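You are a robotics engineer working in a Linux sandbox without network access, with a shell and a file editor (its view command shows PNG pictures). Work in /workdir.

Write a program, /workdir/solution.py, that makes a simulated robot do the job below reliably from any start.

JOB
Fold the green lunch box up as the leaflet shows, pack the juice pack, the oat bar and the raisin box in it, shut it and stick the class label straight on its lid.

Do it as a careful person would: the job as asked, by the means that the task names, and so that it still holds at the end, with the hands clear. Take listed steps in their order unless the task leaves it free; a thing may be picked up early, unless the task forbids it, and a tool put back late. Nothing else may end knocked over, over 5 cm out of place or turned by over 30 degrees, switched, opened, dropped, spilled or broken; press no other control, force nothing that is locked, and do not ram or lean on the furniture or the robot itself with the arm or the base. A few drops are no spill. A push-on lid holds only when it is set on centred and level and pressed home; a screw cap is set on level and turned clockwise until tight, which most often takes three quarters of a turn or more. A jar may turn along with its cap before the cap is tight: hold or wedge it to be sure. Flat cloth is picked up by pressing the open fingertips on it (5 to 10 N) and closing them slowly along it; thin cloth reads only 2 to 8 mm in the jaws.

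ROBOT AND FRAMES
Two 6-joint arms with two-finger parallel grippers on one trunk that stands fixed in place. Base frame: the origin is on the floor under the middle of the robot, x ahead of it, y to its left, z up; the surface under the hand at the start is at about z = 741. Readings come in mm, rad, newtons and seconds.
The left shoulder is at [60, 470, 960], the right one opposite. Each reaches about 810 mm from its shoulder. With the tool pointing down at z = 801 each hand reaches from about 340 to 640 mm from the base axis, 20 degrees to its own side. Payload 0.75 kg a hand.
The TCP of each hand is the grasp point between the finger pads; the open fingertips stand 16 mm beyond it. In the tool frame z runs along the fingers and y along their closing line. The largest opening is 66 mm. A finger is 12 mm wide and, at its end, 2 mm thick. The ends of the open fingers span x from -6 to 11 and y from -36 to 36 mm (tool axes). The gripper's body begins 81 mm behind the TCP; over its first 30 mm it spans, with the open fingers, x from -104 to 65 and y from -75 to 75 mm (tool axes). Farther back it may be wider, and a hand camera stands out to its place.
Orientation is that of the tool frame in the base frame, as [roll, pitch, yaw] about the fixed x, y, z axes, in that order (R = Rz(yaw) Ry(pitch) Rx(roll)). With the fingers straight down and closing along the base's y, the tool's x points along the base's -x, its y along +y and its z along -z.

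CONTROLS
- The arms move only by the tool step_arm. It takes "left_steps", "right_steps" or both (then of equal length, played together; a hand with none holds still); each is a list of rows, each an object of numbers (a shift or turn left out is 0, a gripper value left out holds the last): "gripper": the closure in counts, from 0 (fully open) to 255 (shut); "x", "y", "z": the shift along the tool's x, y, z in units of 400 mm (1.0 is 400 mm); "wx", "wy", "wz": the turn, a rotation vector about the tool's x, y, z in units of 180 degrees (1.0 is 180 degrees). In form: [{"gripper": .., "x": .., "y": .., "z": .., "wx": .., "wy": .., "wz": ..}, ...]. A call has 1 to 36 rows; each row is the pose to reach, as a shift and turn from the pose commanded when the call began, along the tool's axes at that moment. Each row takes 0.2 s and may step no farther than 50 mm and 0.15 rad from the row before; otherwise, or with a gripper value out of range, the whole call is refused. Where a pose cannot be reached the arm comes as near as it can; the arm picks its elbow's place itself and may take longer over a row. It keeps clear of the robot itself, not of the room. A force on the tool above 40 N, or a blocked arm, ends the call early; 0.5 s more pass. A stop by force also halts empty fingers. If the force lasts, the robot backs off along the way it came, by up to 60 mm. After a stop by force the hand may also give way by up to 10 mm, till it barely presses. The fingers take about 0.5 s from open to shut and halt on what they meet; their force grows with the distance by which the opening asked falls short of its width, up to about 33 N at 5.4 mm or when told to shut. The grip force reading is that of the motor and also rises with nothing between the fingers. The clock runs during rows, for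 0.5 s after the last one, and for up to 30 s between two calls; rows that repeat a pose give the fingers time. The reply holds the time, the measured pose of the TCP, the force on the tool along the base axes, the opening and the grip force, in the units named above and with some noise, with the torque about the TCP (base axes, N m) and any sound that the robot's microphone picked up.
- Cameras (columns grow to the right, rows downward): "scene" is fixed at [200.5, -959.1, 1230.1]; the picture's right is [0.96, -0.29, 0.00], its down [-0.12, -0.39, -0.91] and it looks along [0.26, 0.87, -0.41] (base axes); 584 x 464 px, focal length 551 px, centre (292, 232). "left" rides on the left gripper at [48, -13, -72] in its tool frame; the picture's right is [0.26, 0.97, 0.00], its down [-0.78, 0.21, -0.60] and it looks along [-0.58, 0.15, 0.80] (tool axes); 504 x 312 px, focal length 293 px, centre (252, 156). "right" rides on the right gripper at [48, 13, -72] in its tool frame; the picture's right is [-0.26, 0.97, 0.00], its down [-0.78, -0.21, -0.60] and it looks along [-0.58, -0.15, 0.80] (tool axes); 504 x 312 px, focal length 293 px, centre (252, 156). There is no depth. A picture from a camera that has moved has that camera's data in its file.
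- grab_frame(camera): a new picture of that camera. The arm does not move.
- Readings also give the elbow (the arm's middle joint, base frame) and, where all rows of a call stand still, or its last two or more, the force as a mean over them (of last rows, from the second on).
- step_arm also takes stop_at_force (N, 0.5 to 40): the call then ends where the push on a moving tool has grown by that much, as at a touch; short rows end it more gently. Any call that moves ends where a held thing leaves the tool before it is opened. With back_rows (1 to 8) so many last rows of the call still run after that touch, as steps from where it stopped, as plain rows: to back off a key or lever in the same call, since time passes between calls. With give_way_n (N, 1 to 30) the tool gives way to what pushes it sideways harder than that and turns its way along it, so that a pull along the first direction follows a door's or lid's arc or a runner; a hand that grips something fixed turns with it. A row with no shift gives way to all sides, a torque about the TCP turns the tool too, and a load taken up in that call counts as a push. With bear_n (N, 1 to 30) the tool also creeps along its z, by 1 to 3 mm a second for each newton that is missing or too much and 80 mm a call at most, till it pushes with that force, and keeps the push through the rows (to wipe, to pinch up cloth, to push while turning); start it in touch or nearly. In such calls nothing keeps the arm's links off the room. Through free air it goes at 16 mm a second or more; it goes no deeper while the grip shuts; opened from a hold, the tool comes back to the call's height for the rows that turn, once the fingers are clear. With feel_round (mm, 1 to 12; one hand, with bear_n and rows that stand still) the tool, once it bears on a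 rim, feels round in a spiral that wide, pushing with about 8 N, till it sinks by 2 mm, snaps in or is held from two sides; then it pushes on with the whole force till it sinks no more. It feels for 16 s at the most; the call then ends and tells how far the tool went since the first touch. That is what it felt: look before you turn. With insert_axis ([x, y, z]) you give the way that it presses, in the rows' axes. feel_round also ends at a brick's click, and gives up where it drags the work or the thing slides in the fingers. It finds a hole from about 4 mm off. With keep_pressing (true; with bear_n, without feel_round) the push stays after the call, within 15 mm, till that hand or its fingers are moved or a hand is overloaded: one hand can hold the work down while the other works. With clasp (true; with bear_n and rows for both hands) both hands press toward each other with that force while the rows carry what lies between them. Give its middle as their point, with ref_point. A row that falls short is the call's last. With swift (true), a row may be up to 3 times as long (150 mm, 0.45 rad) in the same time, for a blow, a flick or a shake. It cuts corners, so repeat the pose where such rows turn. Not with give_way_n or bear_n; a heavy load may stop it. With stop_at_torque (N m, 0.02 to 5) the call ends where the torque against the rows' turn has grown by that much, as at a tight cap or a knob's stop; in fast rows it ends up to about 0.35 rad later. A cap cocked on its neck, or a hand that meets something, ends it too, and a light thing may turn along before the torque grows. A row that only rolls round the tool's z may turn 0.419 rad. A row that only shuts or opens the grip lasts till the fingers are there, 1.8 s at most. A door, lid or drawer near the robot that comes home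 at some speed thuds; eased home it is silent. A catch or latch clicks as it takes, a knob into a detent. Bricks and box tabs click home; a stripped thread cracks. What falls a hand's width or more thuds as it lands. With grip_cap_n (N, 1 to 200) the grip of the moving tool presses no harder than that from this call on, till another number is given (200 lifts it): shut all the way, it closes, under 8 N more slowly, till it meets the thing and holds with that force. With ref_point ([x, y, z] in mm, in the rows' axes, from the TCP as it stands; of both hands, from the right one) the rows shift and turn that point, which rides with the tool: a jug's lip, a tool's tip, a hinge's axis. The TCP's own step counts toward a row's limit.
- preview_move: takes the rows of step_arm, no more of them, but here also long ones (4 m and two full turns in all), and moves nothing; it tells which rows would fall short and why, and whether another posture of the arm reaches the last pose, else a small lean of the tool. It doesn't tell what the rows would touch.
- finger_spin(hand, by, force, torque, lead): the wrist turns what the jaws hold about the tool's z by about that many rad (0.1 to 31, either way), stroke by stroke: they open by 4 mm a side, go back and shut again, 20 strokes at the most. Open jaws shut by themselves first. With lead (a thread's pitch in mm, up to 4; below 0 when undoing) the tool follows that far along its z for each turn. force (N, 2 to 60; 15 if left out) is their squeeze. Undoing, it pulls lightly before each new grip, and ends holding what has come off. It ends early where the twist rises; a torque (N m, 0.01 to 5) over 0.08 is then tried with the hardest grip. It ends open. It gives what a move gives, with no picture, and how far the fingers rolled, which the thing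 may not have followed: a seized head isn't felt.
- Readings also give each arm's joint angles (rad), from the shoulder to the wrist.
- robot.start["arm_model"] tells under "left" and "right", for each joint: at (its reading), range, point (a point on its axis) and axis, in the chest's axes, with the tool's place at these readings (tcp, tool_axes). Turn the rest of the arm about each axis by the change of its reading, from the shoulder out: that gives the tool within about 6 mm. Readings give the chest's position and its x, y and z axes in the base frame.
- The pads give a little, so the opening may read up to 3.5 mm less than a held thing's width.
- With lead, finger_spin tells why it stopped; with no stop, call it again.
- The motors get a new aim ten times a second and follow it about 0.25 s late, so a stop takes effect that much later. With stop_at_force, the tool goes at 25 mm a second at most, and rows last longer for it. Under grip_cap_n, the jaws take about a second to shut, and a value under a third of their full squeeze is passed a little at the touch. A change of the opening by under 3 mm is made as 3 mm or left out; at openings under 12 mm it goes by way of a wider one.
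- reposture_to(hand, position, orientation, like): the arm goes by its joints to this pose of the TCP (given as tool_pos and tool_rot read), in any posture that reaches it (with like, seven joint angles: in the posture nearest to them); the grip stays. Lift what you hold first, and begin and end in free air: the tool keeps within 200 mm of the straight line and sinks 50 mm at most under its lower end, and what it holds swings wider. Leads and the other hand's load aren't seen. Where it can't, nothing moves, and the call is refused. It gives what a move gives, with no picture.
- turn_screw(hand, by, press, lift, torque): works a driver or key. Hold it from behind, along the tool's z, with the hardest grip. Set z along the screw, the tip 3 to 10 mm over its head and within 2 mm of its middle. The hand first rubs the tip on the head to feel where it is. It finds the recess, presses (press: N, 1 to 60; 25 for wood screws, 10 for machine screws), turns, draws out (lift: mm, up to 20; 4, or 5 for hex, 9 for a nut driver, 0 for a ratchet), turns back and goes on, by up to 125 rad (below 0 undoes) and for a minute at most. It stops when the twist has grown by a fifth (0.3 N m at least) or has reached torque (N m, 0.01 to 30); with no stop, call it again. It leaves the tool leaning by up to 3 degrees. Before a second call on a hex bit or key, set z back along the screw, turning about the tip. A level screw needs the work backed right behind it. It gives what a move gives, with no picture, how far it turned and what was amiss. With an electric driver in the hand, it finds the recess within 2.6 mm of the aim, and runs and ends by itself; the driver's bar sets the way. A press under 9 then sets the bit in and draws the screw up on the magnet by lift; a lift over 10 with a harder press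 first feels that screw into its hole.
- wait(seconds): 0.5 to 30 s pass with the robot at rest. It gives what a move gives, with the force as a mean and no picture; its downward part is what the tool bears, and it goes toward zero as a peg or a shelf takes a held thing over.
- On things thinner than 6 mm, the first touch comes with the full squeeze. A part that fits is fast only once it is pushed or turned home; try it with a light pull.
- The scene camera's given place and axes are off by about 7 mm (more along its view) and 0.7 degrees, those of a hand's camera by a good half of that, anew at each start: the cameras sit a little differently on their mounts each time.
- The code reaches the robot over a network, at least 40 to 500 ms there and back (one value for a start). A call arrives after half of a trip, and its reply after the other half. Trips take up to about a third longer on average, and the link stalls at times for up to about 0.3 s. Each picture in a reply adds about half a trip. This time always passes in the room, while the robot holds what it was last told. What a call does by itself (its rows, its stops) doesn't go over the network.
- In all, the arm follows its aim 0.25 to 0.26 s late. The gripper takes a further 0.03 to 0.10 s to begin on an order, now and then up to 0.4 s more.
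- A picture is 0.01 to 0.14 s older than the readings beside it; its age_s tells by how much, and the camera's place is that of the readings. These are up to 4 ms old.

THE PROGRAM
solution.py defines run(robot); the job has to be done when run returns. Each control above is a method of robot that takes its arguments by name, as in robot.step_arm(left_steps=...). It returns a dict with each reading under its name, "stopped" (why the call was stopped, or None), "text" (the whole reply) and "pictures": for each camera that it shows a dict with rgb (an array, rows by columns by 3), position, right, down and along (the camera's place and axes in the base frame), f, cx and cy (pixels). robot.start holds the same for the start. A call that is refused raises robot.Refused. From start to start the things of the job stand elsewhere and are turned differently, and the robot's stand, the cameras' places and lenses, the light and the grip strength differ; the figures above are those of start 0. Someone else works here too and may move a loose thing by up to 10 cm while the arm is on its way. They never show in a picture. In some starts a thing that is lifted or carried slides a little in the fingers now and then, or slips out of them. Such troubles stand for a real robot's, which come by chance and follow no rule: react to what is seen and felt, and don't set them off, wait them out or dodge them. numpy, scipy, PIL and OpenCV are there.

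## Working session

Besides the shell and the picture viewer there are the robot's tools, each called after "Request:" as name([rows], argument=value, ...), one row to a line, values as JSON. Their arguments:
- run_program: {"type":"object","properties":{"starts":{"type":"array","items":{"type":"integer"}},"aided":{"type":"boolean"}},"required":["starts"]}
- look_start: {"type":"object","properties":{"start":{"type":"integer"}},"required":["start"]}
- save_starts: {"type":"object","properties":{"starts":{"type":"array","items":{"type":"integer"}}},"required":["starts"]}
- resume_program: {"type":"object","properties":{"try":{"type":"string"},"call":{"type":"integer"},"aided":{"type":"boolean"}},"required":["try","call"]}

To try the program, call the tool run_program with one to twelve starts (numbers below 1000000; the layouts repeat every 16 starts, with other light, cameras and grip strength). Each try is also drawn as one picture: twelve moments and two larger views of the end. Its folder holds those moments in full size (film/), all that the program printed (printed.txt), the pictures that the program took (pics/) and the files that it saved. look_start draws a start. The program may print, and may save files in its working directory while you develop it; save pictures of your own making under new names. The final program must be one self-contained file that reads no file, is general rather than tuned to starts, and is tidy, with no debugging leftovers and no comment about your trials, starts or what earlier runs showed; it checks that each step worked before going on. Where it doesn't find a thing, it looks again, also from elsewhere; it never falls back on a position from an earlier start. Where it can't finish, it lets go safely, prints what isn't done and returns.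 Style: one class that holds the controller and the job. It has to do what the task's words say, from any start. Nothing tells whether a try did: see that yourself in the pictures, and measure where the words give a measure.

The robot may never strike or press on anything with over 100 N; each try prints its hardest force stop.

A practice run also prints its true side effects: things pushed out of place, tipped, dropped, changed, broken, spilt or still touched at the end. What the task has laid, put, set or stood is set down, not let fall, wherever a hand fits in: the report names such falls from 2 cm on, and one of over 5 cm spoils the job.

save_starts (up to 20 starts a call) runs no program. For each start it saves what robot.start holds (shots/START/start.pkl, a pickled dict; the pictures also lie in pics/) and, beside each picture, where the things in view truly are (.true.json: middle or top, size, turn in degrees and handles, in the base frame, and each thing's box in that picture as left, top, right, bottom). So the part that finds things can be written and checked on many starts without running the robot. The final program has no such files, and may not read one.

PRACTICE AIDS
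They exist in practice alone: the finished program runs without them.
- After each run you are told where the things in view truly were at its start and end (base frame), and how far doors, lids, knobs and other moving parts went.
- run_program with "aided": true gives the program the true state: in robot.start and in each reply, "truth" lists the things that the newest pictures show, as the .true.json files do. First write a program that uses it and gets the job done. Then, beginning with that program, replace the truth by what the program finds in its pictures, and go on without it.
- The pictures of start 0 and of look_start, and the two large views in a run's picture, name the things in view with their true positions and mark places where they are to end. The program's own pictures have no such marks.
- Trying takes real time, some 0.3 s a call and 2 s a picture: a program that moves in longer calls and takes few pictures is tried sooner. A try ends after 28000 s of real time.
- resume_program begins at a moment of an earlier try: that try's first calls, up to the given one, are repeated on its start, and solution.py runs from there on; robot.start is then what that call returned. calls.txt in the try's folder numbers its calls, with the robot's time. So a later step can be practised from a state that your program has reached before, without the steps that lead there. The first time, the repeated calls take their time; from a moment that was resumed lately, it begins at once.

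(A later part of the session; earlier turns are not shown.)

```bash
cd /workdir; awk '/lift right back ear/{f=1} /lock left/{exit} f' runs/128_start21/out.txt | cut -c1-190; python3 dev/ed.py observe loosen doubt explains; cat dev/pv.py
```

```text
DO 147 t276 lift right back ear l 52 0 1 @419 343 -50 r381/-30
obs27 159 sl ok 162/164 mv 7 -1 rbe:6 | d[-3.4  1.7  1.1] -0.3 t0 
  = 161 t289 w65.9 p0 box -3 2 0 0 rbe=6
obs28 164 sl ok 163/165 mv 0 0  | d[-3.7  1.4  1.2] -0.3 t0 
DO 161 t292 lift right back ear l 52 0 1 @414 347 -51 r375/-32
obs29 174 sl ok 170/173 mv 12 -2  | d[-4.   1.8  1.2] 0.3 t0 rbe=25
  = 176 t307 w65.9 p0 box -4 2 0 0 rbe=25
obs30 179 sl ok 132/135 mv 1 -0  | d[-3.4  1.6  1.2] 0.4 t0 lfe=-8 rbe=25 ro=0
DO 176 t315 slide box l [90 90] 28 0 1 @406 356 -52 r364/-34
obs31 186 sl ok 161/210 mv 4 -0 fr:93 lfe:-12 rfe:-5 | d[-3.1 -9.   1.2] 0.4 t0 fr=89 lfe=-8 rfe=-9 rbe=25
obs32 190 sl ok 148/162 mv 2 -0  | d[-2.3 -6.7  1. ] 0.8 t0 fr=89 rfe=-9 rbe=25
DO 187 t334 fold back l 145 42 -1 @367 454 -113 r308/-110
obs33 198 sl ok 127/129 mv 19 -8 ba:54 lbe:3 rbe:2 | d[-1.5 -1.3  1. ] 0.4 t0 fr=89 lbe=0 rfe=-9 rbe=0 rw=-1
  = 200 t364 w65.9 p0 box -1 -1 0 0 ba=54 rbe=0
obs34 203 sl ok 107/110 mv 0 -0 fr:89 lfe:-9 | d[-1.4 -1.7  1.1] 0.6 t0 lbe=0 rfe=-9 rbe=0
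DO 200 t375 fold left front ear l 142 25 -1 @368 473 -121 r308/-121
obs35 210 sl ok 133/139 mv 4 -1 ba:51 | d[-1.1 -2.1  1.1] -0.3 t0 fr=81 ba=53 lid=-1 rw=-1
obs36 213 sll ok 190/198 mv 0 -0  | d[-0.9 -2.   1.2] -0.3 t0 fr=81 ba=53 lid=-1 rfe=-9 rbe=0 rw=-1
  = 215 t406 w65.6 p0 box -1 -2 0 0 fr=81 ba=53 lfe=84
obs37 218 sl ok 113/116 mv 0 0  | d[-0.8 -2.4  1.2] -0.4 t0 fr=81 ba=53 lid=-1 rfe=-9 rbe=0 rw=-1
DO 215 t412 fold right front ear l 142 10 1 @366 470 -122 r306/-122
obs38 225 sl ok 114/117 mv 3 3  | d[-0.9 -1.7  1.2] -0.2 t0 fr=84 ba=51 lid=-1 rbe=0 rw=-1
  = 227 t439 w65.9 p0 box -1 -2 0 0 fr=84 rfe=83
obs39 230 sl ok 129/132 mv 1 -0 fr:85 | d[-0.9 -1.2  1.2] 0.1 t0 fr=84 ba=51 lid=-1 rbe=0 rw=-1
DO 227 t449 slide box l [87 87] 28 0 -1 @365 474 -119 r305/-120
obs40 238 sl ok 137/139 mv 3 0 ba:45 | d[2.3 2.6 1.2] 0.7 t0 ba=47 lid=-1 rbe=0 rw=-1
obs41 242 sl ok 203/208 mv 0 -0  | d[2.6 2.4 1.3] 0.7 t0 ba=47 lid=-1 rw=-1
DO 239 t477 fold left back ear l 130 43 1 @423 430 91 r365/97
obs42 250 sl ok 145/148 mv 5 1 ba:51 | d[2.  2.3 1.4] 1.0 t0 ba=54 lid=-1 lbe=77 lt=0
  = 252 t506 w65.6 p0 box 2 2 1 0 fr=87 lbe=77
obs43 255 sl ok 126/129 mv 1 0  | d[1.8 1.7 1.5] 0.7 t0 ba=54 lid=-1 lbe=77 lt=0
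DO 252 t510 fold left outer l 53 0 1 @426 435 92 r367/98
obs44 264 sl ok 99/115 mv 6 -1 lo:30 | d[-1.3  0.4  1.5] -0.1 t0 ba=53 lid=-1 lbe=76 lo=28 lt=1
  = 266 t535 w65.9 p0 box -1 0 0 0 lo=28
obs45 269 sl ok 161/170 mv 1 -0 lfe:79 | d[-0.1  1.3  1.6] 0.2 t0 ba=53 lid=-1 lfe=82 lbe=76 lt=1
DO 266 t540 fold left outer l 94 -6 0 1 @425 440 91 r366/96
obs46 276 sl ok 127/139 mv 3 -0 lo:50 | d[0.8 1.9 1.6] 0.2 t0 ba=50 lid=-0 lfe=84 lbe=77 lt=1
obs47 279 sll ok 282/294 mv 1 0 ba:50 | d[1.8 1.6 1.5] 0.2 t0 lfe=84 lbe=77 ri=1
  = 281 t572 w65.9 p0 box 2 2 0 0 fr=85 ba=50 lo=51
obs48 284 sl ok 146/150 mv 1 -0  | d[2.4 1.3 1.5] 0.6 t0 ri=1
DO 281 t576 fold right back ear l 130 45 -1 @422 441 90 r363/95
obs49 292 sl ok 116/137 mv 5 -1 ba:53 lo:48 ro:2 | d[5.2 0.7 1.5] 0.9 t0 lfe=84 rfe=68 rbe=77 ro=0 ri=1
  = 294 t606 w65.9 p0 box 5 1 1 0 ba=54 rfe=68 rbe=77
obs50 297 sl ok 118/123 mv 1 0 rfe:66 | d[3.8 1.3 1.6] 0.5 t0 lfe=84 rbe=77 rt=1
DO 294 t610 fold right outer l 53 0 -1 @424 437 89 r366/95
obs51 306 sl ok 114/121 mv 10 -5 rfe:69 | d[2.4 1.5 1.6] 0.4 t0 lfe=84 rfe=73 rt=1
  = 308 t639 w65.6 p0 box 2 2 0 0 rfe=73 ro=24
obs52 311 sl ok 113/116 mv 0 0 rfe:73 | d[2.5 1.6 1.6] 0.4 t0 lfe=84 lbe=77 rt=1
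DO 308 t647 slide box l [85 87] 28 0 1 @415 440 85 r357/89
obs53 318 sl ok 119/121 mv 2 -0  | d[3.5 0.6 1.6] 0.8 t0 fr=86 lfe=84 lbe=77 ro=23 rt=1
obs54 322 sl ok 140/144 mv 0 -0 fr:86 rfe:72 | d[3.2 0.3 1.6] 1.0 t0 rt=1
DO 319 t668 fold right outer l 94 6 0 -1 @394 442 104 r335/109
obs55 329 sl ok 136/140 mv 5 -0 fr:81 rfe:80 ro:51 | d[4.1 0.7 1.6] 1.0 t0 rfe=83
  = 331 t692 w65.9 p0 box 4 1 1 0 fr=81 ba=50 lo=46 rfe=83 ro=51
obs56 334 sl ok 87/92 mv 1 0 lfe:83 | d[3.2 1.8 1.6] 1.0 t0 lbe=76
DO 331 t697 right back wall l 32 left 1 @391 441 104 r332/109
obs57 345 sll ok 252/270 mv 3 2 ba:54 rfe:83 ro:49 | d[2.1 0.7 1.7] 0.5 t0 lbe=77 rt=1
  = 347 t723 w65.6 p0 box 2 1 0 0 ba=54 ro=48
obs58 350 sl ok 104/109 mv 0 -0  | d[1.9 0.9 1.7] 0.5 t0 lbe=77
    def observe(self, views, doubts=None, scales=(5, 2.5, 1, 1)):
        """Updates the estimate from the views. The doubts give, for some creases, the largest angle that they may have."""
        doubts = doubts or {}
        steady = set(self.panels).difference(*map(self.carried_by, doubts))
        self.doubt(doubts)
        for lost in (False, True):
            state = self.state
            if lost:
                self.loosen(slide=40)
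                state = self.search(views, state, 130, np.arange(-40, 41, 8))
            if doubts:
                state = self.fit(views, state, scales[:-1], steady)[0]
            for name in list(doubts) * min(len(doubts), 2):
                state = self.scan(views, state, name, doubts[name])
            state, covariance = self.fit(views, state, scales, self.panels)
            if self.explains(views, state, 0.3):
                for _ in range(2):
                    name, better = self.stray_crease(views, state)
                    if not name:
                        break
                    self.doubt([name])
                    state, covariance = self.fit(views, better, scales, self.panels)
            if self.explains(views, state, 0.6):
                self.state, self.covariance = state, covariance
                return True
        return False

    def loosen(self, slide=6.0, bend=2.0):
        """Allows for what a touch may have done to the box."""
        doubt = np.zeros(STATES)
        doubt[[BOX_X, BOX_Y, YAW]] = slide, slide, slide / 2
        doubt[TIPPED:CREASES.stop] = np.where(np.abs(self.state[TIPPED:CREASES.stop]) > 4, bend, bend / 2)
        doubt[[self.panels[name].index for name in self.locked_creases()]] = 0
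        self.covariance += np.diag(doubt ** 2)

    def doubt(self, names):
        for name in names:
            self.covariance[self.panels[name].index, self.panels[name].index] += 20 ** 2

    def explains(self, views, state, share, crease=None):
        """Whether that share of the rims shows where a guess has them: all rims, or those that a crease moves."""
        expected, found = sum(self.agreement(view, state, self.carried_by(crease) if crease else self.panels) for view in views)
        self.quality = (expected, found)
        return found > max(share * expected, 6 if crease else 15)

# pv.py run cols scale n... : logged pictures by call number -> /tmp/m.png ; optional crop x0,y0,x1,y1 in CROP
import sys,glob,os,cv2,numpy as np
d=min(glob.glob(f'/workdir/runs/{sys.argv[1]}*'),key=len); cols=int(sys.argv[2]); k=float(sys.argv[3])
F=sorted(glob.glob(d+'/pics/*.png'),key=lambda f:int(f.split('/')[-1].split('_')[0])); K=[int(l.split()[0]) for l in open(d+'/calls.txt') if 'grab_frame' in l]
ims=[]
for n in map(int,sys.argv[4:]):
    n=min(K[-len(F):],key=lambda m:abs(m-n)); im=cv2.imread(F[K.index(n)-len(K)])
    if os.environ.get('CROP') and im.shape[0]>400: x0,y0,x1,y1=map(int,os.environ['CROP'].split(',')); im=im[y0:y1,x0:x1]
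    im=cv2.resize(im,None,fx=k,fy=k,interpolation=cv2.INTER_CUBIC if k>1 else cv2.INTER_AREA); cv2.putText(im,str(n),(2,12),0,.45,(0,255,255),1); ims.append(im)
h=max(i.shape[0] for i in ims);w=max(i.shape[1] for i in ims)
W=np.zeros((h*((len(ims)+cols-1)//cols),w*min(cols,len(ims)),3),np.uint8)
for k,i in enumerate(ims): W[h*(k//cols):][:i.shape[0],w*(k%cols):][:,:i.shape[1]]=i
cv2.imwrite('/tmp/m.png',W)
```

```bash
cd /workdir; CROP=230,130,450,330 python3 dev/pv.py 128_start1 4 1.7 779 783 793 799 803 807 809 814; for s in 10 27 30; do awk '/shut lid/{f=1} /^obs/{if(f)exit} f' runs/128_start$s/out.txt | cut -c1-90; done
```

```text
DO 717 t1608 shut lid l 0 0 1 @372 613 83 r344/59
  > 724 t1613 w55.9 p0 box -2 15 0 0 lid=6 fl=68
  > 726 t1616 w56.2 p0 box -2 15 0 0 lid=10 fl=86
  > 728 t1618 w50.5 p0 box -2 15 0 0 lid=12 fl=105
  > 730 t1621 w39.6 p0 box -2 15 0 0 lid=14 fl=113
  > 732 t1623 w39.6 p0 box -2 15 0 0 lid=22
  > 734 t1625 w39.8 p0 box -2 15 0 0 lid=30
  > 736 t1628 w39.8 p0 box -2 15 0 0 lid=40 rw=87
  ! 737 stopped in row 4 (left hand): the held thing left the tool
  > 738 t1630 w28.9 p0 box -2 15 0 0 lid=49 fl=117
  > 742 t1634 w35.5 p10 box -2 15 0 0 lid=51 fl=115
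  > 744 t1636 w35.5 p10 box -2 15 0 0 lid=59
  > 746 t1638 w35.7 p10 box -2 15 0 0 lid=66
  > 748 t1640 w40.9 p10 box -2 15 0 0 lid=69 fl=104
  > 750 t1643 w40.5 p10 box -2 15 0 0 lid=73
  > 752 t1645 w40.4 p10 box -2 15 0 0 lid=79 fl=99
  > 754 t1647 w40.5 p10 box -2 15 0 0 lid=87 fl=92
  > 756 t1648 w40.4 p14 box -2 15 0 0 lid=89 fl=90 rw=89
DO 721 t1545 shut lid r 0 20 1 @523 -414 -86 r466/-93
  > 729 t1550 w56.0 p0 box 0 0 0 0 lid=3 fl=63
  > 731 t1552 w56.2 p0 box 0 0 0 0 lid=6 fl=89
  > 733 t1554 w50.5 p0 box 0 0 0 0 lid=8 fl=108
  > 735 t1556 w41.2 p0 box 0 0 0 0 fl=106
  > 737 t1557 w41.2 p8 box 0 0 0 0 lid=11 fl=117
  > 739 t1559 w41.2 p8 box 0 -4 0 0 lid=15 fl=119
  > 741 t1561 w41.4 p8 box 0 -4 0 0 lid=23
  > 743 t1563 w41.6 p8 box 0 -4 0 0 lid=32 rw=85
  > 745 t1564 w41.6 p10 box 0 -4 0 0 lid=36 fl=121 lw=87 rw=87
  ! 746 stopped in row 4 (right hand): the held thing left the tool
  > 747 t1566 w38.4 p0 box 1 -6 1 0 lid=45 fl=128
  > 749 t1568 w37.4 p10 box 1 -8 1 0 lid=42 fl=130
  > 751 t1569 w37.6 p10 box 1 -8 1 0 lid=48
  > 753 t1571 w37.6 p10 box 1 -8 1 0 lid=56
  > 755 t1573 w39.9 p10 box 1 -8 0 0 lid=63 fl=123
  > 757 t1576 w43.3 p10 box -0 -8 0 0 fl=110
  > 759 t1577 w45.0 p10 box -0 -8 0 3 ba=90 lid=72 fl=102 lw=88
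  > 761 t1579 w40.7 p10 box 0 -4 1 0 lid=85 fl=94
  > 763 t1580 w40.9 p14 box 0 -4 1 0 lid=87 fl=92
DO 820 t1865 shut lid r 0 20 -1 @342 -175 -22 r408/-68
  > 827 t1871 w55.9 p0 box -3 -2 0 0 lid=5 fl=67
  > 829 t1874 w56.0 p0 box -3 -2 0 0 lid=7 fl=91
  > 831 t1876 w50.3 p0 box -3 -2 0 0 lid=10 fl=107
  ! 832 stopped in row 3 (right hand): the held thing left the tool
  > 833 t1879 w40.7 p0 box -3 -6 0 0 fl=112
  > 839 t1885 w40.2 p5 box -3 -8 1 0 lid=14
  > 841 t1887 w40.6 p10 box -3 -8 1 0 fl=115
  > 843 t1889 w40.3 p10 box -3 -10 1 0 lid=22 fl=118
  > 845 t1892 w40.3 p10 box -3 -10 1 0 lid=33 lw=86
  > 847 t1894 w36.4 p10 box -3 -10 1 0 lid=44 fl=126
  > 849 t1896 w36.5 p10 box -2 -9 1 0 lid=52 lw=88
  > 851 t1899 w36.8 p10 box -2 -9 1 0 lid=63
  > 853 t1901 w42.1 p10 box -3 -8 0 0 lid=67 fl=110
  ! 854 stopped in row 5 (right hand): the held thing left the tool
  > 855 t1904 w41.3 p0 box -2 -7 0 0 lid=71 fl=103
  > 859 t1908 w40.6 p10 box -2 -7 0 0 lid=80 fl=98
  > 861 t1910 w40.5 p10 box -2 -7 0 0 lid=87 fl=92
  > 863 t1912 w40.5 p14 box -2 -7 0 0 lid=90 fl=89
```

View /tmp/m.png

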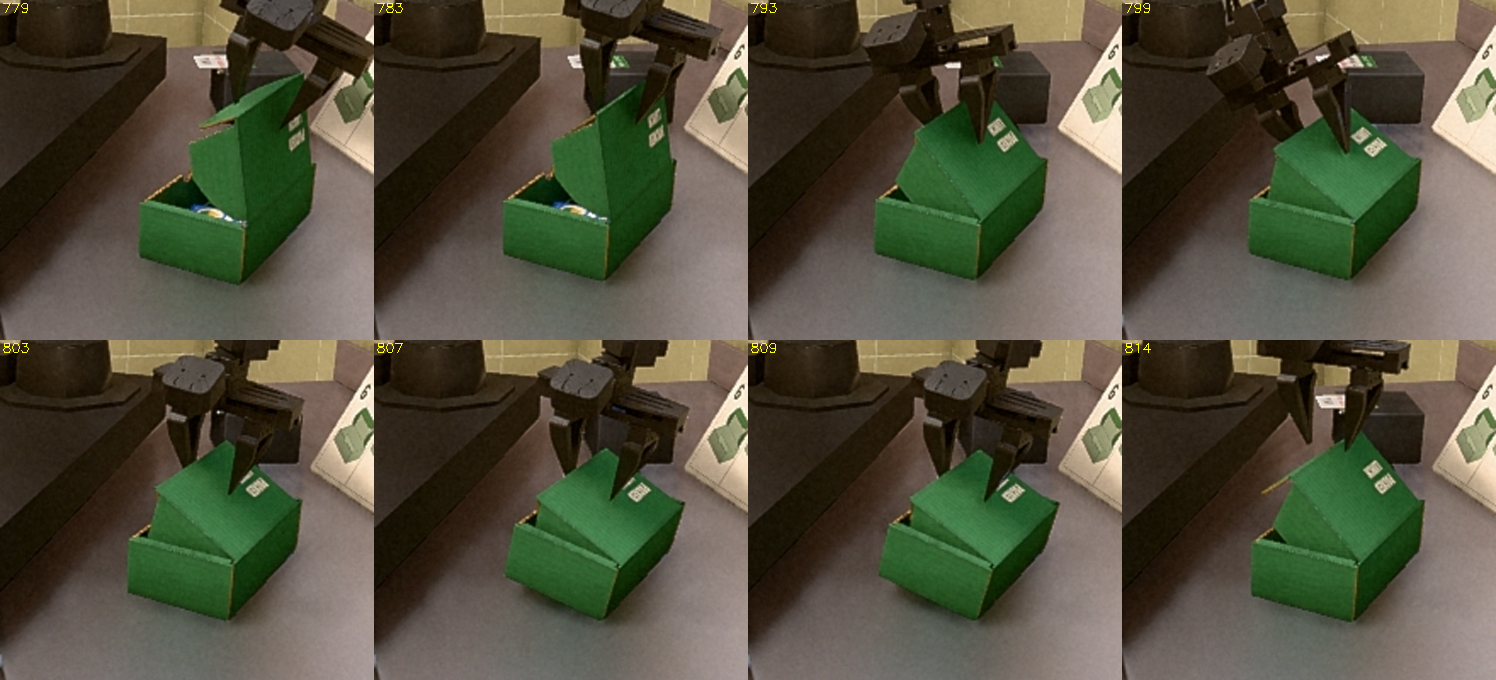

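```bash
cd /workdir/dev; cat build.py; python3 build.py 128_start1 end <<'E'
def test(j):
    j.watch=('shut',); j.setbacks=0
    j.perform(j.tucking()); print(j.done)
    for i in range(3): j.wait(30); j.S('  w')
E
```

```text
# usage: build.py [try mark] < test.py
import sys,glob,pickle,base64,zlib
src=''.join(open(f).read() for f in sorted(glob.glob('/workdir/dev/src/*.py')))
ck=''
if len(sys.argv)>2:
    d=min(glob.glob(f'/workdir/runs/{sys.argv[1]}*'),key=len); b=pickle.load(open(d+'/log.pkl','rb'))['ck'][sys.argv[2]]
    ck=base64.b85encode(zlib.compress(b)).decode(); print('resume',d.split('/')[-1],pickle.loads(b)['n'])
t=sys.stdin.read(); open('/workdir/dev/last_test.py','w').write(t)
s=src+'\nCKPT=%r\n'%ck+open('/workdir/dev/harness.py').read()+t
compile(s,'s','exec'); open('/workdir/solution.py','w').write(s)
resume 128_start1 838
```

Request:
resume_program(try="128_start1", call=838, aided=true)

```text
start 1: the program ran to its end; ended at 1794 s after 54 calls; force stops 0; side effects: none; picture: runs/129_start1/film.png
truly, at the start (base frame, mm): green lunch box middle [406.0, 114.0, 748.0], turned 100.0 degrees; juice pack middle [401.0, -222.0, 762.0], turned -45.0 degrees; green lunch box inside top [402.0, 113.0, 750.0], turned 100.0 degrees; oat bar middle [571.0, -125.0, 755.0], turned -66.0 degrees; raisin box middle [315.0, -150.0, 756.0], turned -80.0 degrees; class label middle [277.0, 546.0, 822.0], turned -69.0 degrees; green lunch box right outer wall middle [385.0, 240.0, 748.0], turned to -0.0 degrees (shut 90.0, open 0.0); green lunch box right back ear middle [306.0, 217.0, 748.0], turned to 0.0 degrees (shut 90.0, open 0.0); green lunch box right wall top middle [379.0, 271.0, 748.0], turned to 0.0 degrees (shut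 90.0, open 0.0); green lunch box right inner wall middle [374.0, 303.0, 748.0], turned to 0.0 degrees (shut 90.0, open 0.0); green lunch box right front ear middle [467.0, 244.0, 748.0], turned to -0.0 degrees (shut 90.0, open 0.0); green lunch box back wall middle [324.0, 100.0, 748.0], turned to -0.0 degrees (shut 90.0, open 0.0); green lunch box front wall middle [488.0, 128.0, 748.0], turned to 0.0 degrees (shut 90.0, open 0.0); green lunch box right lid wing middle [225.0, 193.0, 748.0], turned to 0.0 degrees (shut 90.0, open 0.0); green lunch box left lid wing middle [261.0, -20.0, 748.0], turned to 0.0 degrees (shut 90.0, open 0.0); green lunch box lid middle [244.0, 86.0, 748.0], turned to -0.0 degrees (shut 90.0, open 0.0)
truly, at the end (base frame, mm): green lunch box middle [369.0, 143.0, 748.0], turned -101.0 degrees; juice pack middle [359.0, 83.0, 765.0], turned -97.0 degrees; class label middle [277.0, 546.0, 822.0], turned -69.0 degrees; green lunch box tuck flap middle [312.0, 154.0, 851.0], turned to 59.3 degrees (shut 90.0, open 0.0); green lunch box right lid wing middle [349.0, 58.0, 817.0], turned to 88.1 degrees (shut 90.0, open 0.0); green lunch box right wall top middle [351.0, 50.0, 807.0], turned to 77.7 degrees (shut 90.0, open 0.0); green lunch box lid middle [377.0, 141.0, 834.0], turned to 56.1 degrees (shut 90.0, open 0.0); green lunch box right inner wall middle [351.0, 53.0, 779.0], turned to 101.4 degrees (shut 90.0, open 0.0); green lunch box right outer wall middle [350.0, 46.0, 777.0], turned to 89.7 degrees (shut 90.0, open 0.0); green lunch box front wall middle [317.0, 153.0, 777.0], turned to 91.0 degrees (shut 90.0, open 0.0); green lunch box back wall middle [421.0, 133.0, 777.0], turned to 91.3 degrees (shut 90.0, open 0.0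); green lunch box left outer wall middle [388.0, 240.0, 777.0], turned to 89.6 degrees (shut 90.0, open 0.0)
truly, parts that move: green lunch box right outer wall turns from 90 (shut) to 0 (open) degrees: -0 at the start, -9.4 to 92.2 on the way, 89.7 at the end; green lunch box right back ear turns from 90 (shut) to 0 (open) degrees: 0 at the start, -1.2 to 127.9 on the way, 89.5 at the end; green lunch box right wall top turns from 90 (shut) to 0 (open) degrees: 0 at the start, 0 to 79.4 on the way, 77.7 at the end; green lunch box right inner wall turns from 90 (shut) to 0 (open) degrees: 0 at the start, 0 to 121.9 on the way, 101.4 at the end; green lunch box right front ear turns from 90 (shut) to 0 (open) degrees: -0 at the start, -2.3 to 142.3 on the way, 89.5 at the end; green lunch box back wall turns from 90 (shut) to 0 (open) degrees: -0 at the start, -0 to 139.8 on the way, 91.3 at the end; green lunch box front wall turns from 90 (shut) to 0 (open) degrees: 0 at the start, 0 to 136.7 on the way, 91 at the end; green lunch box right lid wing turns from 90 (shut) to 0 (open) degrees: 0 at the start, -0.3 to 142.2 on the way, 88.1 at the end
```

```bash
cd /workdir; cut -c1-130 runs/129_start1/out.txt
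```

```text
obs0 841 sl ok 126/131 mv 1 -0  | d[ 1.1 -1.4  3.5] 0.2 t0 lid=48 lt=84 li=96 rt=78 ri=101
DO 838 t1654 shut lid l 0 0 -1 @360 147 -101 r441/-54
  > 843 t1657 w56.1 p0 box 1 -1 0 0 fr=90 ba=90 lid=48 fl=81 lfe=90 lbe=90 lo=90 lt=84 li=96 lw=88 rfe=90 rbe=90 ro=90 rt=78 ri=10
  > 845 t1659 w56.1 p0 box 1 -1 0 0 fl=85
  > 847 t1660 w56.1 p0 box 2 -0 0 0 lid=50 fl=88
  > 849 t1662 w50.2 p0 box 2 4 -1 0 fl=99
  > 851 t1664 w38.8 p0 box 2 5 -1 0 lid=54 fl=97
  > 853 t1665 w41.9 p0 box 2 6 -1 0 fl=94
  > 859 t1669 w37.2 p0 box 2 7 -1 0 lid=60 fl=97
  > 861 t1671 w37.2 p0 box 3 11 0 0 lid=66 fl=89
  > 863 t1672 w37.2 p0 box 3 11 0 0 lid=72
  > 865 t1674 w41.5 p0 box 3 11 0 0 ba=91 lid=75 fl=80
  > 867 t1676 w41.5 p0 box 3 11 0 0 lid=78
  > 869 t1677 w41.2 p0 box 2 11 0 0 lid=82 fl=72
  > 871 t1678 w41.5 p4 box 2 10 0 0 lid=84 fl=65
  > 873 t1679 w40.3 p4 box 2 10 0 0 lid=86 fl=53
  > 875 t1680 w39.7 p10 box 2 10 0 0 fl=47
  > 877 t1681 w39.7 p14 box 2 11 0 0 fl=44
  > 880 t1692 w41.2 p0 box 2 10 0 0 lid=56 fl=59
obs1 884 sll ok 218/232 mv 10 0 lid:55 fl:61 | d[ 2.9 -0.3  3.5] -0.1 t0 ba=91 fl=59 lt=84 li=96 rt=78 ri=101
  = 886 t1697 w65.7 p0 box 3 -0 0 0
{'oat bar', 'room', 'juice pack', 'left', 'right'}
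  w 888 t1732 w65.7 p0 box 3 -0 0 0
  w 890 t1763 w65.7 p0 box 3 -0 0 0
  w 892 t1794 w65.7 p0 box 3 -0 0 0
== MARK end 892 t 1793.5 cpu 7
```

```bash
cd /workdir/dev; cat > _e.py <<'E'
from ed import *
put('80','''
    def tucking(self):
        """One fingertip pushes the flap down; then the jaws straddle its crease and lead the lid down till the flap is inside.

        The flap is bent no more than it must be, as only its spring against the front wall keeps the lid shut.
        The box slides while the wings wedge in, so the hand follows it by sight.
        """
        keys = ((18, -36, 41), (26, -36, 41), (34, -36, 41), (44, -36, 41), (54, -36, 37), (61, -36, 37),
                (68, -36, 37), (73, -55, 41), (77, -85, 41), (83, -95, 41), (90, -102, 41))

        def plan(**place):
            def at(lid, *waypoint):
                return self.across('flap', base=self.pose_of('lid', {'lid': lid}), **place)(*waypoint)

            def pushing(lid, angle, lean, opening):
                return at(lid, polar(34, angle) + polar(CARD / 2, angle - 90), lean, opening, INNER)

            return dict(enter=[at(10, vec(height, 10), -20, 56, INNER) for height in (80, 35)],
                        push=[pushing(*key) for key in ((10, max(self.angle('flap'), 60), -20, 56), (12, 88, -25, 56), (15, 108, -34, 50))],
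                        lead=[at(lid, vec(-32, -CARD / 2), lean, opening, OUTER) for lid, lean, opening in keys],
                        leave=[at(90, vec(-32, -70), -90, 41, OUTER)])

        def act(legs, **place):
            self.move(legs['enter'], stride=15)
            self.insist(legs['push'], stride=5, dwell=1)
            for i, (lid, _, _) in enumerate(keys):
                self.bear_down(legs['lead'][i:i + 1], 10, stride=5, dwell=1)
                if lid < 60:
                    self.track({'lid': lid - 8, 'flap': 115}, 6)
                    legs = plan(**place)
            self.insist(legs['lead'][-1:], push=14)
            self.wait(SETTING_TIME)
            self.insist(legs['leave'], stride=10)
            self.expect(SHUT, 2)
            if min(map(self.angle, SHUT)) > 75:
                self.state = self.bent(SHUT)
                self.done.add('lid')

        return Stroke('shut the lid', plan, act, choices(along=(0,), pitch=(0, 20, -20), flip=(1, -1)), self.carried_by('lid'))
''')
drop('check_footing')
put('40','''
    def track(self, angles, slide):
        """Looks how far the box has slid, along its own axes, while the hand brought some creases to about these angles."""
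        before, self.state = self.state, self.bent(angles)
        self.loosen(slide)
        self.doubt(angles)
        self.observe([self.snap('scene'), self.snap(self.hand)], scales=(8, 5, 2.5, 1))
        return apply(inv(self.footing(before)), self.state[:3])
''')
rep("        self.check_footing(gripped)\n","        if abs(self.track(gripped, 12)[0]) > 13:\n            raise Setback('the box slid away')\n")
rep("""        if self.angle('back') < 40:
            return self.long_wall_strokes()
""","""        if self.angle('back') < (40 if 'long walls' in self.done else 70):
            return self.long_wall_strokes()
        self.done.add('long walls')
""")
E
python3 _e.py; python3 build.py 128_start1 s768 <<'E'
def test(j):
    j.watch=('shut',); j.run()
E
cd ..; for d in runs/11[3-9]_* runs/12[0-8]_*; do awk '/^DO/{f=0} /^DO.*fold back /{f=1} f&&/^obs/{for(i=1;i<=NF;i++) if($i~/^ba:/) printf "(%s)", $i} f&&/^  =/{for(i=1;i<=NF;i++) if($i~/^ba=/) printf "%s ", $i; f=0}' $d/out.txt; done
```

```text
resume 128_start1 768
(ba:83)ba=82 (ba:79)ba=80 (ba:81)ba=82 (ba:81)ba=82 (ba:80)ba=80 (ba:81)ba=81 ba=82 (ba:80)ba=82 (ba:81)ba=82 (ba:82)ba=83 (ba:80)ba=80 (ba:81)ba=81 (ba:80)ba=82 (ba:83)ba=81 (ba:79)ba=79 (ba:80)ba=83 (ba:82)ba=82 (ba:80)ba=82 (ba:81)ba=81 (ba:81)ba=81 (ba:81)ba=82 (ba:80)ba=81 (ba:82)ba=82 (ba:82)ba=81 (ba:80)ba=80 (ba:80)ba=81 (ba:79)ba=80 (ba:80)ba=82 (ba:81)ba=80 (ba:54)ba=54 (ba:80)ba=81 (ba:82)ba=82 (ba:82)ba=82 (ba:75)ba=78 
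```

Request:
resume_program(try="128_start1", call=768, aided=true)

```text
start 1: the program ran to its end; ended at 1692 s after 110 calls; force stops 0; side effects: none; picture: runs/130_start1/film.png
truly, at the start (base frame, mm): green lunch box middle [406.0, 114.0, 748.0], turned 100.0 degrees; juice pack middle [401.0, -222.0, 762.0], turned -45.0 degrees; green lunch box inside top [402.0, 113.0, 750.0], turned 100.0 degrees; oat bar middle [571.0, -125.0, 755.0], turned -66.0 degrees; raisin box middle [315.0, -150.0, 756.0], turned -80.0 degrees; class label middle [277.0, 546.0, 822.0], turned -69.0 degrees; green lunch box right outer wall middle [385.0, 240.0, 748.0], turned to -0.0 degrees (shut 90.0, open 0.0); green lunch box right back ear middle [306.0, 217.0, 748.0], turned to 0.0 degrees (shut 90.0, open 0.0); green lunch box right wall top middle [379.0, 271.0, 748.0], turned to 0.0 degrees (shut 90.0, open 0.0); green lunch box right inner wall middle [374.0, 303.0, 748.0], turned to 0.0 degrees (shut 90.0, open 0.0); green lunch box right front ear middle [467.0, 244.0, 748.0], turned to -0.0 degrees (shut 90.0, open 0.0); green lunch box back wall middle [324.0, 100.0, 748.0], turned to -0.0 degrees (shut 90.0, open 0.0); green lunch box front wall middle [488.0, 128.0, 748.0], turned to 0.0 degrees (shut 90.0, open 0.0); green lunch box right lid wing middle [225.0, 193.0, 748.0], turned to 0.0 degrees (shut 90.0, open 0.0); green lunch box left lid wing middle [261.0, -20.0, 748.0], turned to 0.0 degrees (shut 90.0, open 0.0); green lunch box lid middle [244.0, 86.0, 748.0], turned to -0.0 degrees (shut 90.0, open 0.0)
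truly, at the end (base frame, mm): class label middle [367.0, 133.0, 806.0], turned 80.0 degrees; label feeder middle [317.0, 561.0, 784.0], turned -69.0 degrees; green lunch box left wall top middle [380.0, 243.0, 807.0], turned to 83.6 degrees (shut 90.0, open 0.0); green lunch box left outer wall middle [381.0, 246.0, 777.0], turned to 89.6 degrees (shut 90.0, open 0.0); green lunch box left inner wall middle [380.0, 239.0, 778.0], turned to 95.6 degrees (shut 90.0, open 0.0); leaflet middle [609.0, 384.0, 879.0], turned -56.0 degrees; green lunch box lid middle [364.0, 149.0, 804.0], turned to 91.5 degrees (shut 90.0, open 0.0); green lunch box front wall middle [310.0, 159.0, 777.0], turned to 89.4 degrees (shut 90.0, open 0.0); green lunch box tuck flap middle [313.0, 158.0, 776.0], turned to 88.1 degrees (shut 90.0, open 0.0); green lunch box back wall middle [416.0, 140.0, 777.0], turned to 91.1 degrees (shut 90.0, open 0.0)
truly, parts that move: green lunch box right outer wall turns from 90 (shut) to 0 (open) degrees: -0 at the start, -9.4 to 92.2 on the way, 89.7 at the end; green lunch box right back ear turns from 90 (shut) to 0 (open) degrees: 0 at the start, -1.2 to 127.9 on the way, 89.5 at the end; green lunch box right wall top turns from 90 (shut) to 0 (open) degrees: 0 at the start, 0 to 79.4 on the way, 77.7 at the end; green lunch box right inner wall turns from 90 (shut) to 0 (open) degrees: 0 at the start, 0 to 121.9 on the way, 101.5 at the end; green lunch box right front ear turns from 90 (shut) to 0 (open) degrees: -0 at the start, -2.3 to 142.3 on the way, 89.5 at the end; green lunch box back wall turns from 90 (shut) to 0 (open) degrees: -0 at the start, -0 to 139.8 on the way, 91.1 at the end; green lunch box front wall turns from 90 (shut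) to 0 (open) degrees: 0 at the start, 0 to 136.7 on the way, 89.4 at the end; green lunch box right lid wing turns from 90 (shut) to 0 (open) degrees: 0 at the start, -0.3 to 142.2 on the way, 89 at the end
```

```bash
cd /workdir; cut -c1-110 runs/130_start1/out.txt
```

```text
obs0 771 sl ok 122/128 mv 1 0  | d[4.4 1.4 3.5] -0.7 t0 fr=90 lt=84 li=96 rt=78 ri=101
DO 768 t1543 shut lid l 0 0 -1 @370 149 -102 r446/-56
  > 773 t1545 w55.8 p0 box 4 1 -1 0 fr=90 ba=91 fl=53 lfe=90 lbe=90 lo=90 lt=84 li=96 lw=83 rfe=90 rbe=90 ro=9
  > 775 t1547 w55.8 p0 box 4 1 -1 0 lid=5 fl=68
  > 777 t1549 w56.1 p0 box 4 1 -1 0 lid=7 fl=91
  > 779 t1550 w50.5 p0 box 4 1 -1 0 lid=10 fl=106
  > 781 t1552 w40.0 p0 box 4 -5 0 0 fl=111
  > 783 t1553 w39.7 p6 box 4 -5 0 0 lid=12 fl=116
obs1 785 sl ok 74/79 mv 7 1 lid:13 | d[5.6 1.5 3.5] -0.2 t0 fr=90 ba=91 fl=116 lt=84 li=96 rt=78 ri=101
  > 787 t1556 w39.7 p6 box 4 -4 1 0 lid=19
obs2 789 sl ok 86/89 mv 6 1 lid:21 | d[3.8 1.9 3.5] 0.2 t0 fr=90 ba=91 lid=19 fl=116 lt=84 li=96 rt=78
  > 791 t1558 w40.3 p6 box 2 -1 0 0 lid=29 fl=114
obs3 793 sl ok 84/88 mv 3 1 lid:30 fl:113 | d[1.9 1.1 3.5] -0.4 t0 fr=90 ba=91 lt=84 li=96 rt=78
  > 795 t1560 w40.3 p6 box 2 -1 1 0 lid=41 rw=88
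obs4 797 sl ok 82/85 mv 2 0 lid:42 fl:113 | d[2.2 0.9 3.5] 0.3 t0 fr=90 ba=91 lt=84 li=96 rt=78 ri=101
  ! 798 stopped in row 5 (left hand): the held thing left the tool
  > 799 t1563 w37.8 p0 box 2 -0 0 0 lid=53 fl=116
obs5 803 sl ok 100/103 mv 1 1 lid:54 | d[2.4 0.9 3.5] -0.2 t0 fr=90 ba=91 lt=84 li=96 rt=78 ri=101
  > 805 t1566 w37.8 p6 box 3 2 1 0 lid=56 fl=113
  > 807 t1567 w38.1 p10 box 3 2 1 0 lid=60 fl=109
  > 809 t1569 w38.1 p10 box 3 2 1 0 lid=67
  > 811 t1570 w41.5 p10 box 3 2 1 0 lid=70 fl=103
  > 813 t1572 w41.2 p10 box 3 2 1 0 lid=75 fl=101
  > 815 t1574 w40.9 p10 box 3 2 1 0 lid=81 fl=98
  > 817 t1575 w40.9 p10 box 3 2 1 0 lid=88 fl=92
  > 819 t1576 w41.2 p14 box 3 2 1 0 lid=90 fl=90
obs6 827 sll ok 204/218 mv 2 0  | d[2.2 0.5 3.4] 0.4 t0 fr=89 ba=91 lt=84 rt=78 ri=101 rw=89
obs7 830 sll ok 291/324 mv 0 -0  | d[2.4 0.4 3.4] 0.5 t0 lt=84 li=96 lw=89 rt=78 ri=101 rw=89
  = 832 t1601 w65.7 p0 box 2 0 0 0 lw=89
DO 835 t1616 take label l 38 @354 152 -99 r433/-52
  way ('left', -66, 1)
obs8 846 sl ok 55/57 mv 0 -0  | d[2.6 0.3 3.4] 0.5 t0 lt=84 li=96 rt=78 ri=101 rw=89
DO 842 t1636 stick label on l 38 180 @354 153 -100 r433/-52
The label lies on the lid, 1 degrees from straight.
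  items jui [61.  3. 22.] 4 t0; rai [-50.   1.  16.] 4 t0; oat [ 4. -4. 15.] 6 t0; cla [16.  7. 63.] 0 t2;
obs9 863 sl ok 52/57 mv 3 -0  | d[3.  6.1 3.4] -0.4 t0 fl=88 lt=84 rt=78 ri=102 rw=89
DO 859 t1665 press label down l 0 0 @357 153 -100 r435/-53
  items jui [61.  2. 22.] 4 t0; rai [-50.   1.  16.] 4 t0; oat [ 4. -5. 15.] 6 t0; cla [16.  7. 63.] 0 t3;
== MARK end 878 t 1692.2 cpu 19
```

```bash
cd /workdir; grep -h "items.*cla" runs/12[18]_*/out.txt | sed 's/.*cla/cla/' | tr '\n' ' '; ls runs/130_start1/film | tail -4; python3 dev/pv.py 130_start1 2 1.3 857 862
```

```text
cla [16.  1. 61.] -0 t3; cla [16.  1. 61.] -0 t3; cla [10. -3. 61.] -1 t3; cla [10. -4. 61.] -1 t3; cla [13. -1. 61.] 0 t3; cla [13. -1. 60.] 0 t3; cla [15.  5. 61.] 1 t2; cla [15.  5. 61.] 1 t2; cla [ 9. -6. 59.] 1 t3; cla [ 9. -6. 59.] 1 t3; cla [13.  2. 62.] 1 t3; cla [13.  2. 62.] 1 t3; cla [17. 91. 64.] -0 t2; cla [17. 90. 64.] -0 t2; cla [11.  1. 61.] -1 t3; cla [12.  1. 61.] -1 t3; cla [12. -2. 61.] -0 t3; cla [13. -2. 61.] -0 t3; cla [12.  5. 62.] -1 t3; cla [12.  5. 61.] -1 t3; 08_1570s.png
09_1576s.png
10_1606s.png
11_1692s.png
```

View /tmp/m.png

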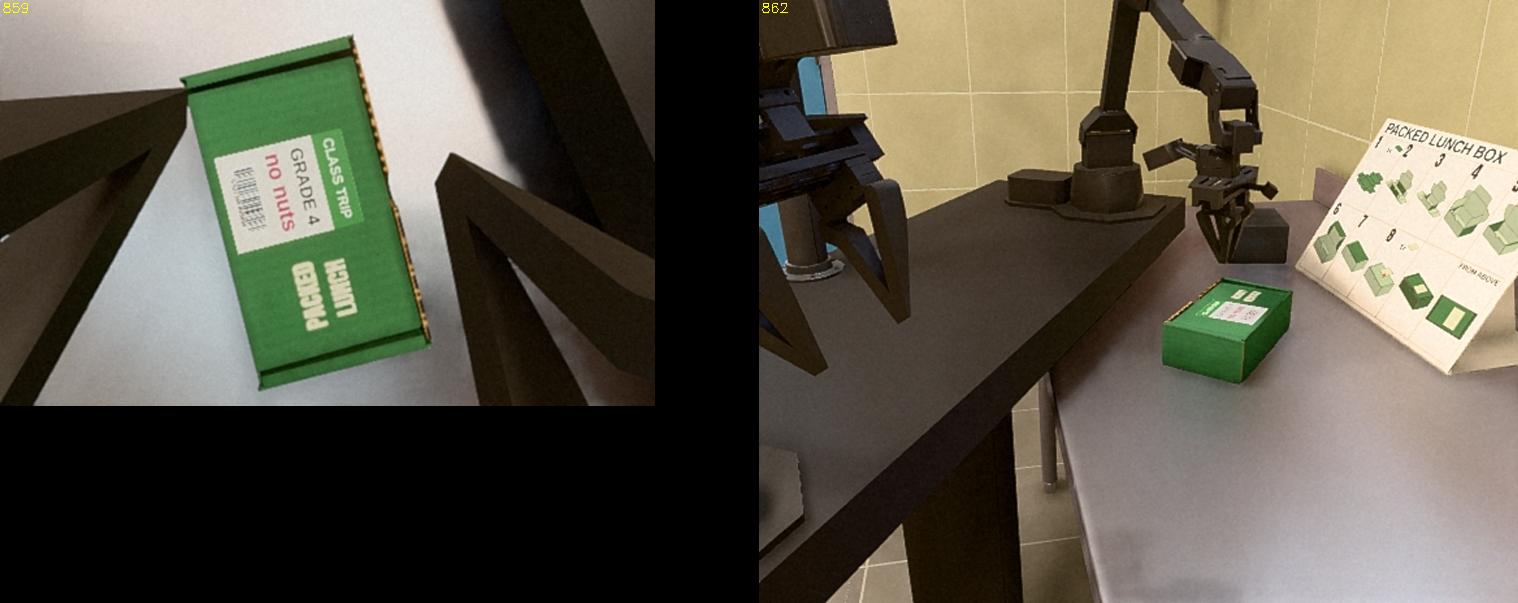

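View /workdir/runs/130_start1/film/11_1692s.png

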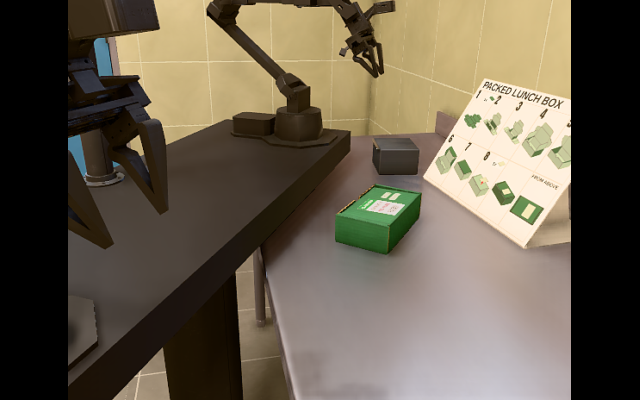

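```bash
cd /workdir; grep -l "cla \[17. 91" runs/12[18]_*/out.txt; python3 - <<'E'
import cv2,glob,numpy as np
ims=[]
for s in (11,26,27,30,31,10):
    F=sorted(glob.glob(f'/workdir/runs/128_start{s}/pics/*.png'),key=lambda f:int(f.split('/')[-1].split('_')[0]))
    ims.append(cv2.resize(cv2.imread(F[-3]),(400,248)))
a=cv2.imread(glob.glob('/workdir/shots/1/pics/*scene.png')[0])[170:290,470:584]
a=cv2.resize(a,(470,496),interpolation=cv2.INTER_CUBIC)
cv2.imwrite('/tmp/m.png',np.hstack([np.vstack([np.hstack(ims[:3]),np.hstack(ims[3:])]),a]))
E
```

```text
runs/128_start26/out.txt
```

View /tmp/m.png

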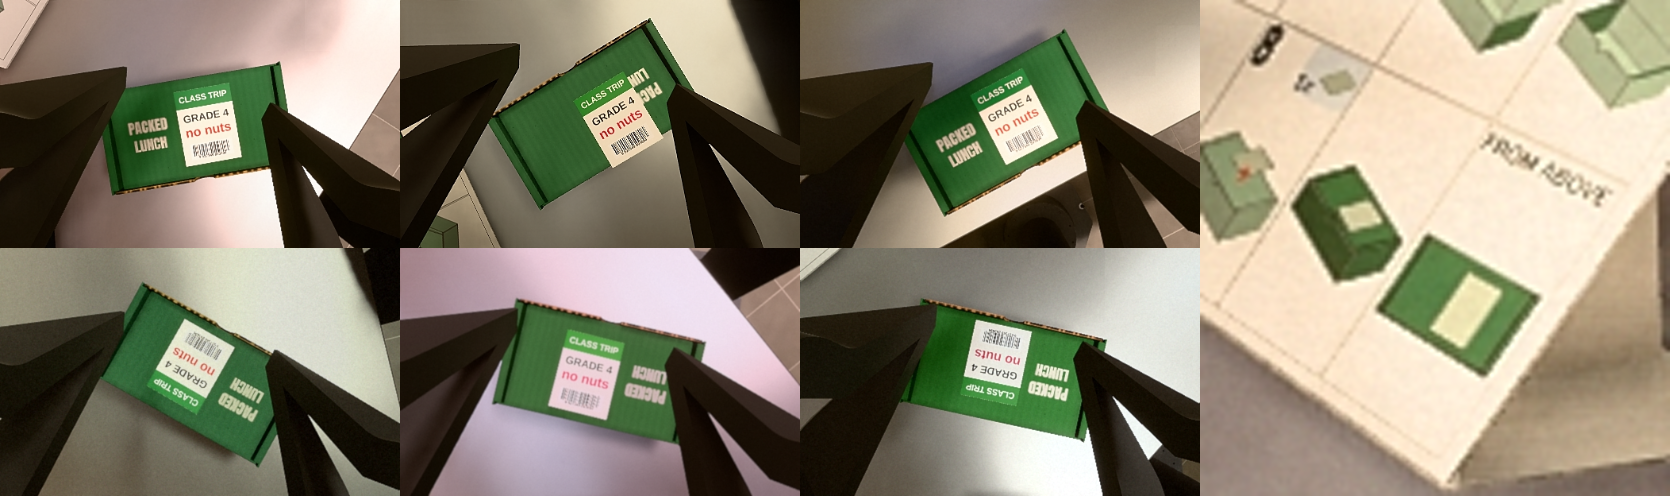

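```bash
cd /workdir; awk '/shut lid/{f=1} f' runs/128_start26/out.txt | grep -v "^  >" | cut -c1-120; for d in runs/11[3-9]_* runs/12[0-8]_*; do awk -v d=$d '/shut lid/{f=1} /^DO/{g=0} f&&/DO.*drag/{g=1; printf "%s %s %s %s %s %s %s %s ->", d,$6,$7,$8,$9,$10,$11,$12} g&&/^obs.* ok/{print $7,$8; g=0}' $d/out.txt; done
```

```text
DO 874 t1698 shut lid r 0 0 -1 @334 -208 33 r379/-11
  ! 886 stopped in row 3 (right hand): the held thing left the tool
  ! 898 stopped in row 4 (right hand): the held thing left the tool
obs104 923 srr ok 136/172 mv 3 -0 lid:84 fl:87 | d[7.9 5.  4. ] 1.5 t0 ba=91 lid=87 fl=92 lt=83 li=96 rt=83 rw=89
obs105 926 srr ok 266/319 mv 0 0  | d[7.6 4.9 4.1] 1.4 t0 ba=91 lid=87 fl=92 lt=83 li=96 lw=89 rt=83 rw=89
  = 928 t1755 w66.0 p0 box 8 5 1 0 lw=89
obs106 936 sr ok 71/80 mv 0 0  | ba=91 lid=87 fl=92 lt=83 li=96 lw=89 rt=83
DO 932 t1778 drag box r 28 45 @337 -209 33 r380/-11
obs107 959 srr ok 242/251 mv 16 -24  | lid=92 fl=88 lt=83 li=96 lw=89 rt=83 rw=89
DO 960 t1815 take label l 50 @437 74 8 r546/55
  way ('left', 0, -1)
obs108 971 sl FAIL 13/19 mv 0 0  | lid=92 fl=88 lt=83 li=96 lw=89 rt=83 rw=89
obs109 978 sll FAIL 11/13 mv 0 0  | lid=92 fl=88 lt=83 li=96 lw=89 rt=83 rw=89
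obs110 981 s FAIL 0/0 mv 0 0  | 
obs111 983 sll ok 42/54 mv 231 -92 tip:3 | lid=92 fl=88 lt=83 li=96 lw=89 rt=83 rw=89
obs112 987 sl ok 29/35 mv 4 -1  | lid=92 fl=88 lt=83 li=96 lw=89 rt=83 rw=89
DO 984 t1858 stick label on l 28 0 @432 85 -172 r535/-126
The label lies on the lid, 2 degrees from straight.
  items cla [17. 91. 64.] -0 t2;
obs113 1003 sl ok 53/63 mv 2 -0  | lid=91 fl=88 lt=83 li=96 lw=89 rt=83 rw=89
DO 1000 t1881 press label down l 0 0 @433 86 -172 r536/-126
  items cla [17. 90. 64.] -0 t2;
== MARK end 1018 t 1905.7 cpu 217
runs/113_start0 r 28 225 @373 -314 -155 r350/178 ->19 3
runs/113_start1 l 0 90 @365 138 -177 r451/-130 ->8 -1
runs/113_start6 l 28 270 @347 -181 24 r712/90 ->6 -0
runs/115_start11 r 28 270 @439 -407 -171 r384/179 ->20 -2
runs/115_start13 r 28 315 @357 -452 125 r298/122 ->14 -1
runs/115_start3 r 28 225 @445 -400 -169 r391/-179 ->18 6
runs/115_start7 r 0 90 @410 -312 164 r384/140 ->15 1
runs/118_start14 r 28 225 @450 -339 -157 r412/-175 ->26 20
runs/118_start14 l 28 90 @530 17 -137 r653/-93 ->11 7
runs/118_start14 l 28 45 @560 112 -130 r615/-94 ->7 6
runs/118_start14 l 28 90 @568 141 -124 r605/-91 ->29 3
runs/118_start15 r 0 90 @392 -442 179 r333/174 ->23 30
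runs/118_start15 l 28 135 @436 -64 -152 r653/-97 ->64 -50
runs/118_start9 r 28 45 @393 -226 15 r413/-21 ->34 -26
runs/121_start13 r 28 0 @342 -392 81 r292/66 ->17 -9
runs/121_start18 r 28 180 @482 -304 -119 r453/-141 ->25 15
runs/128_start11 r 28 225 @443 -358 -162 r399/-178 ->30 26
runs/128_start26 r 28 45 @337 -209 33 r380/-11 ->16 -24
runs/128_start27 r 28 135 @515 -414 -85 r459/-92 ->15 -1
runs/128_start30 r 28 45 @341 -182 -21 r403/-67 ->31 -32
runs/128_start31 r 28 90 @512 -318 -35 r477/-53 ->21 -4
```

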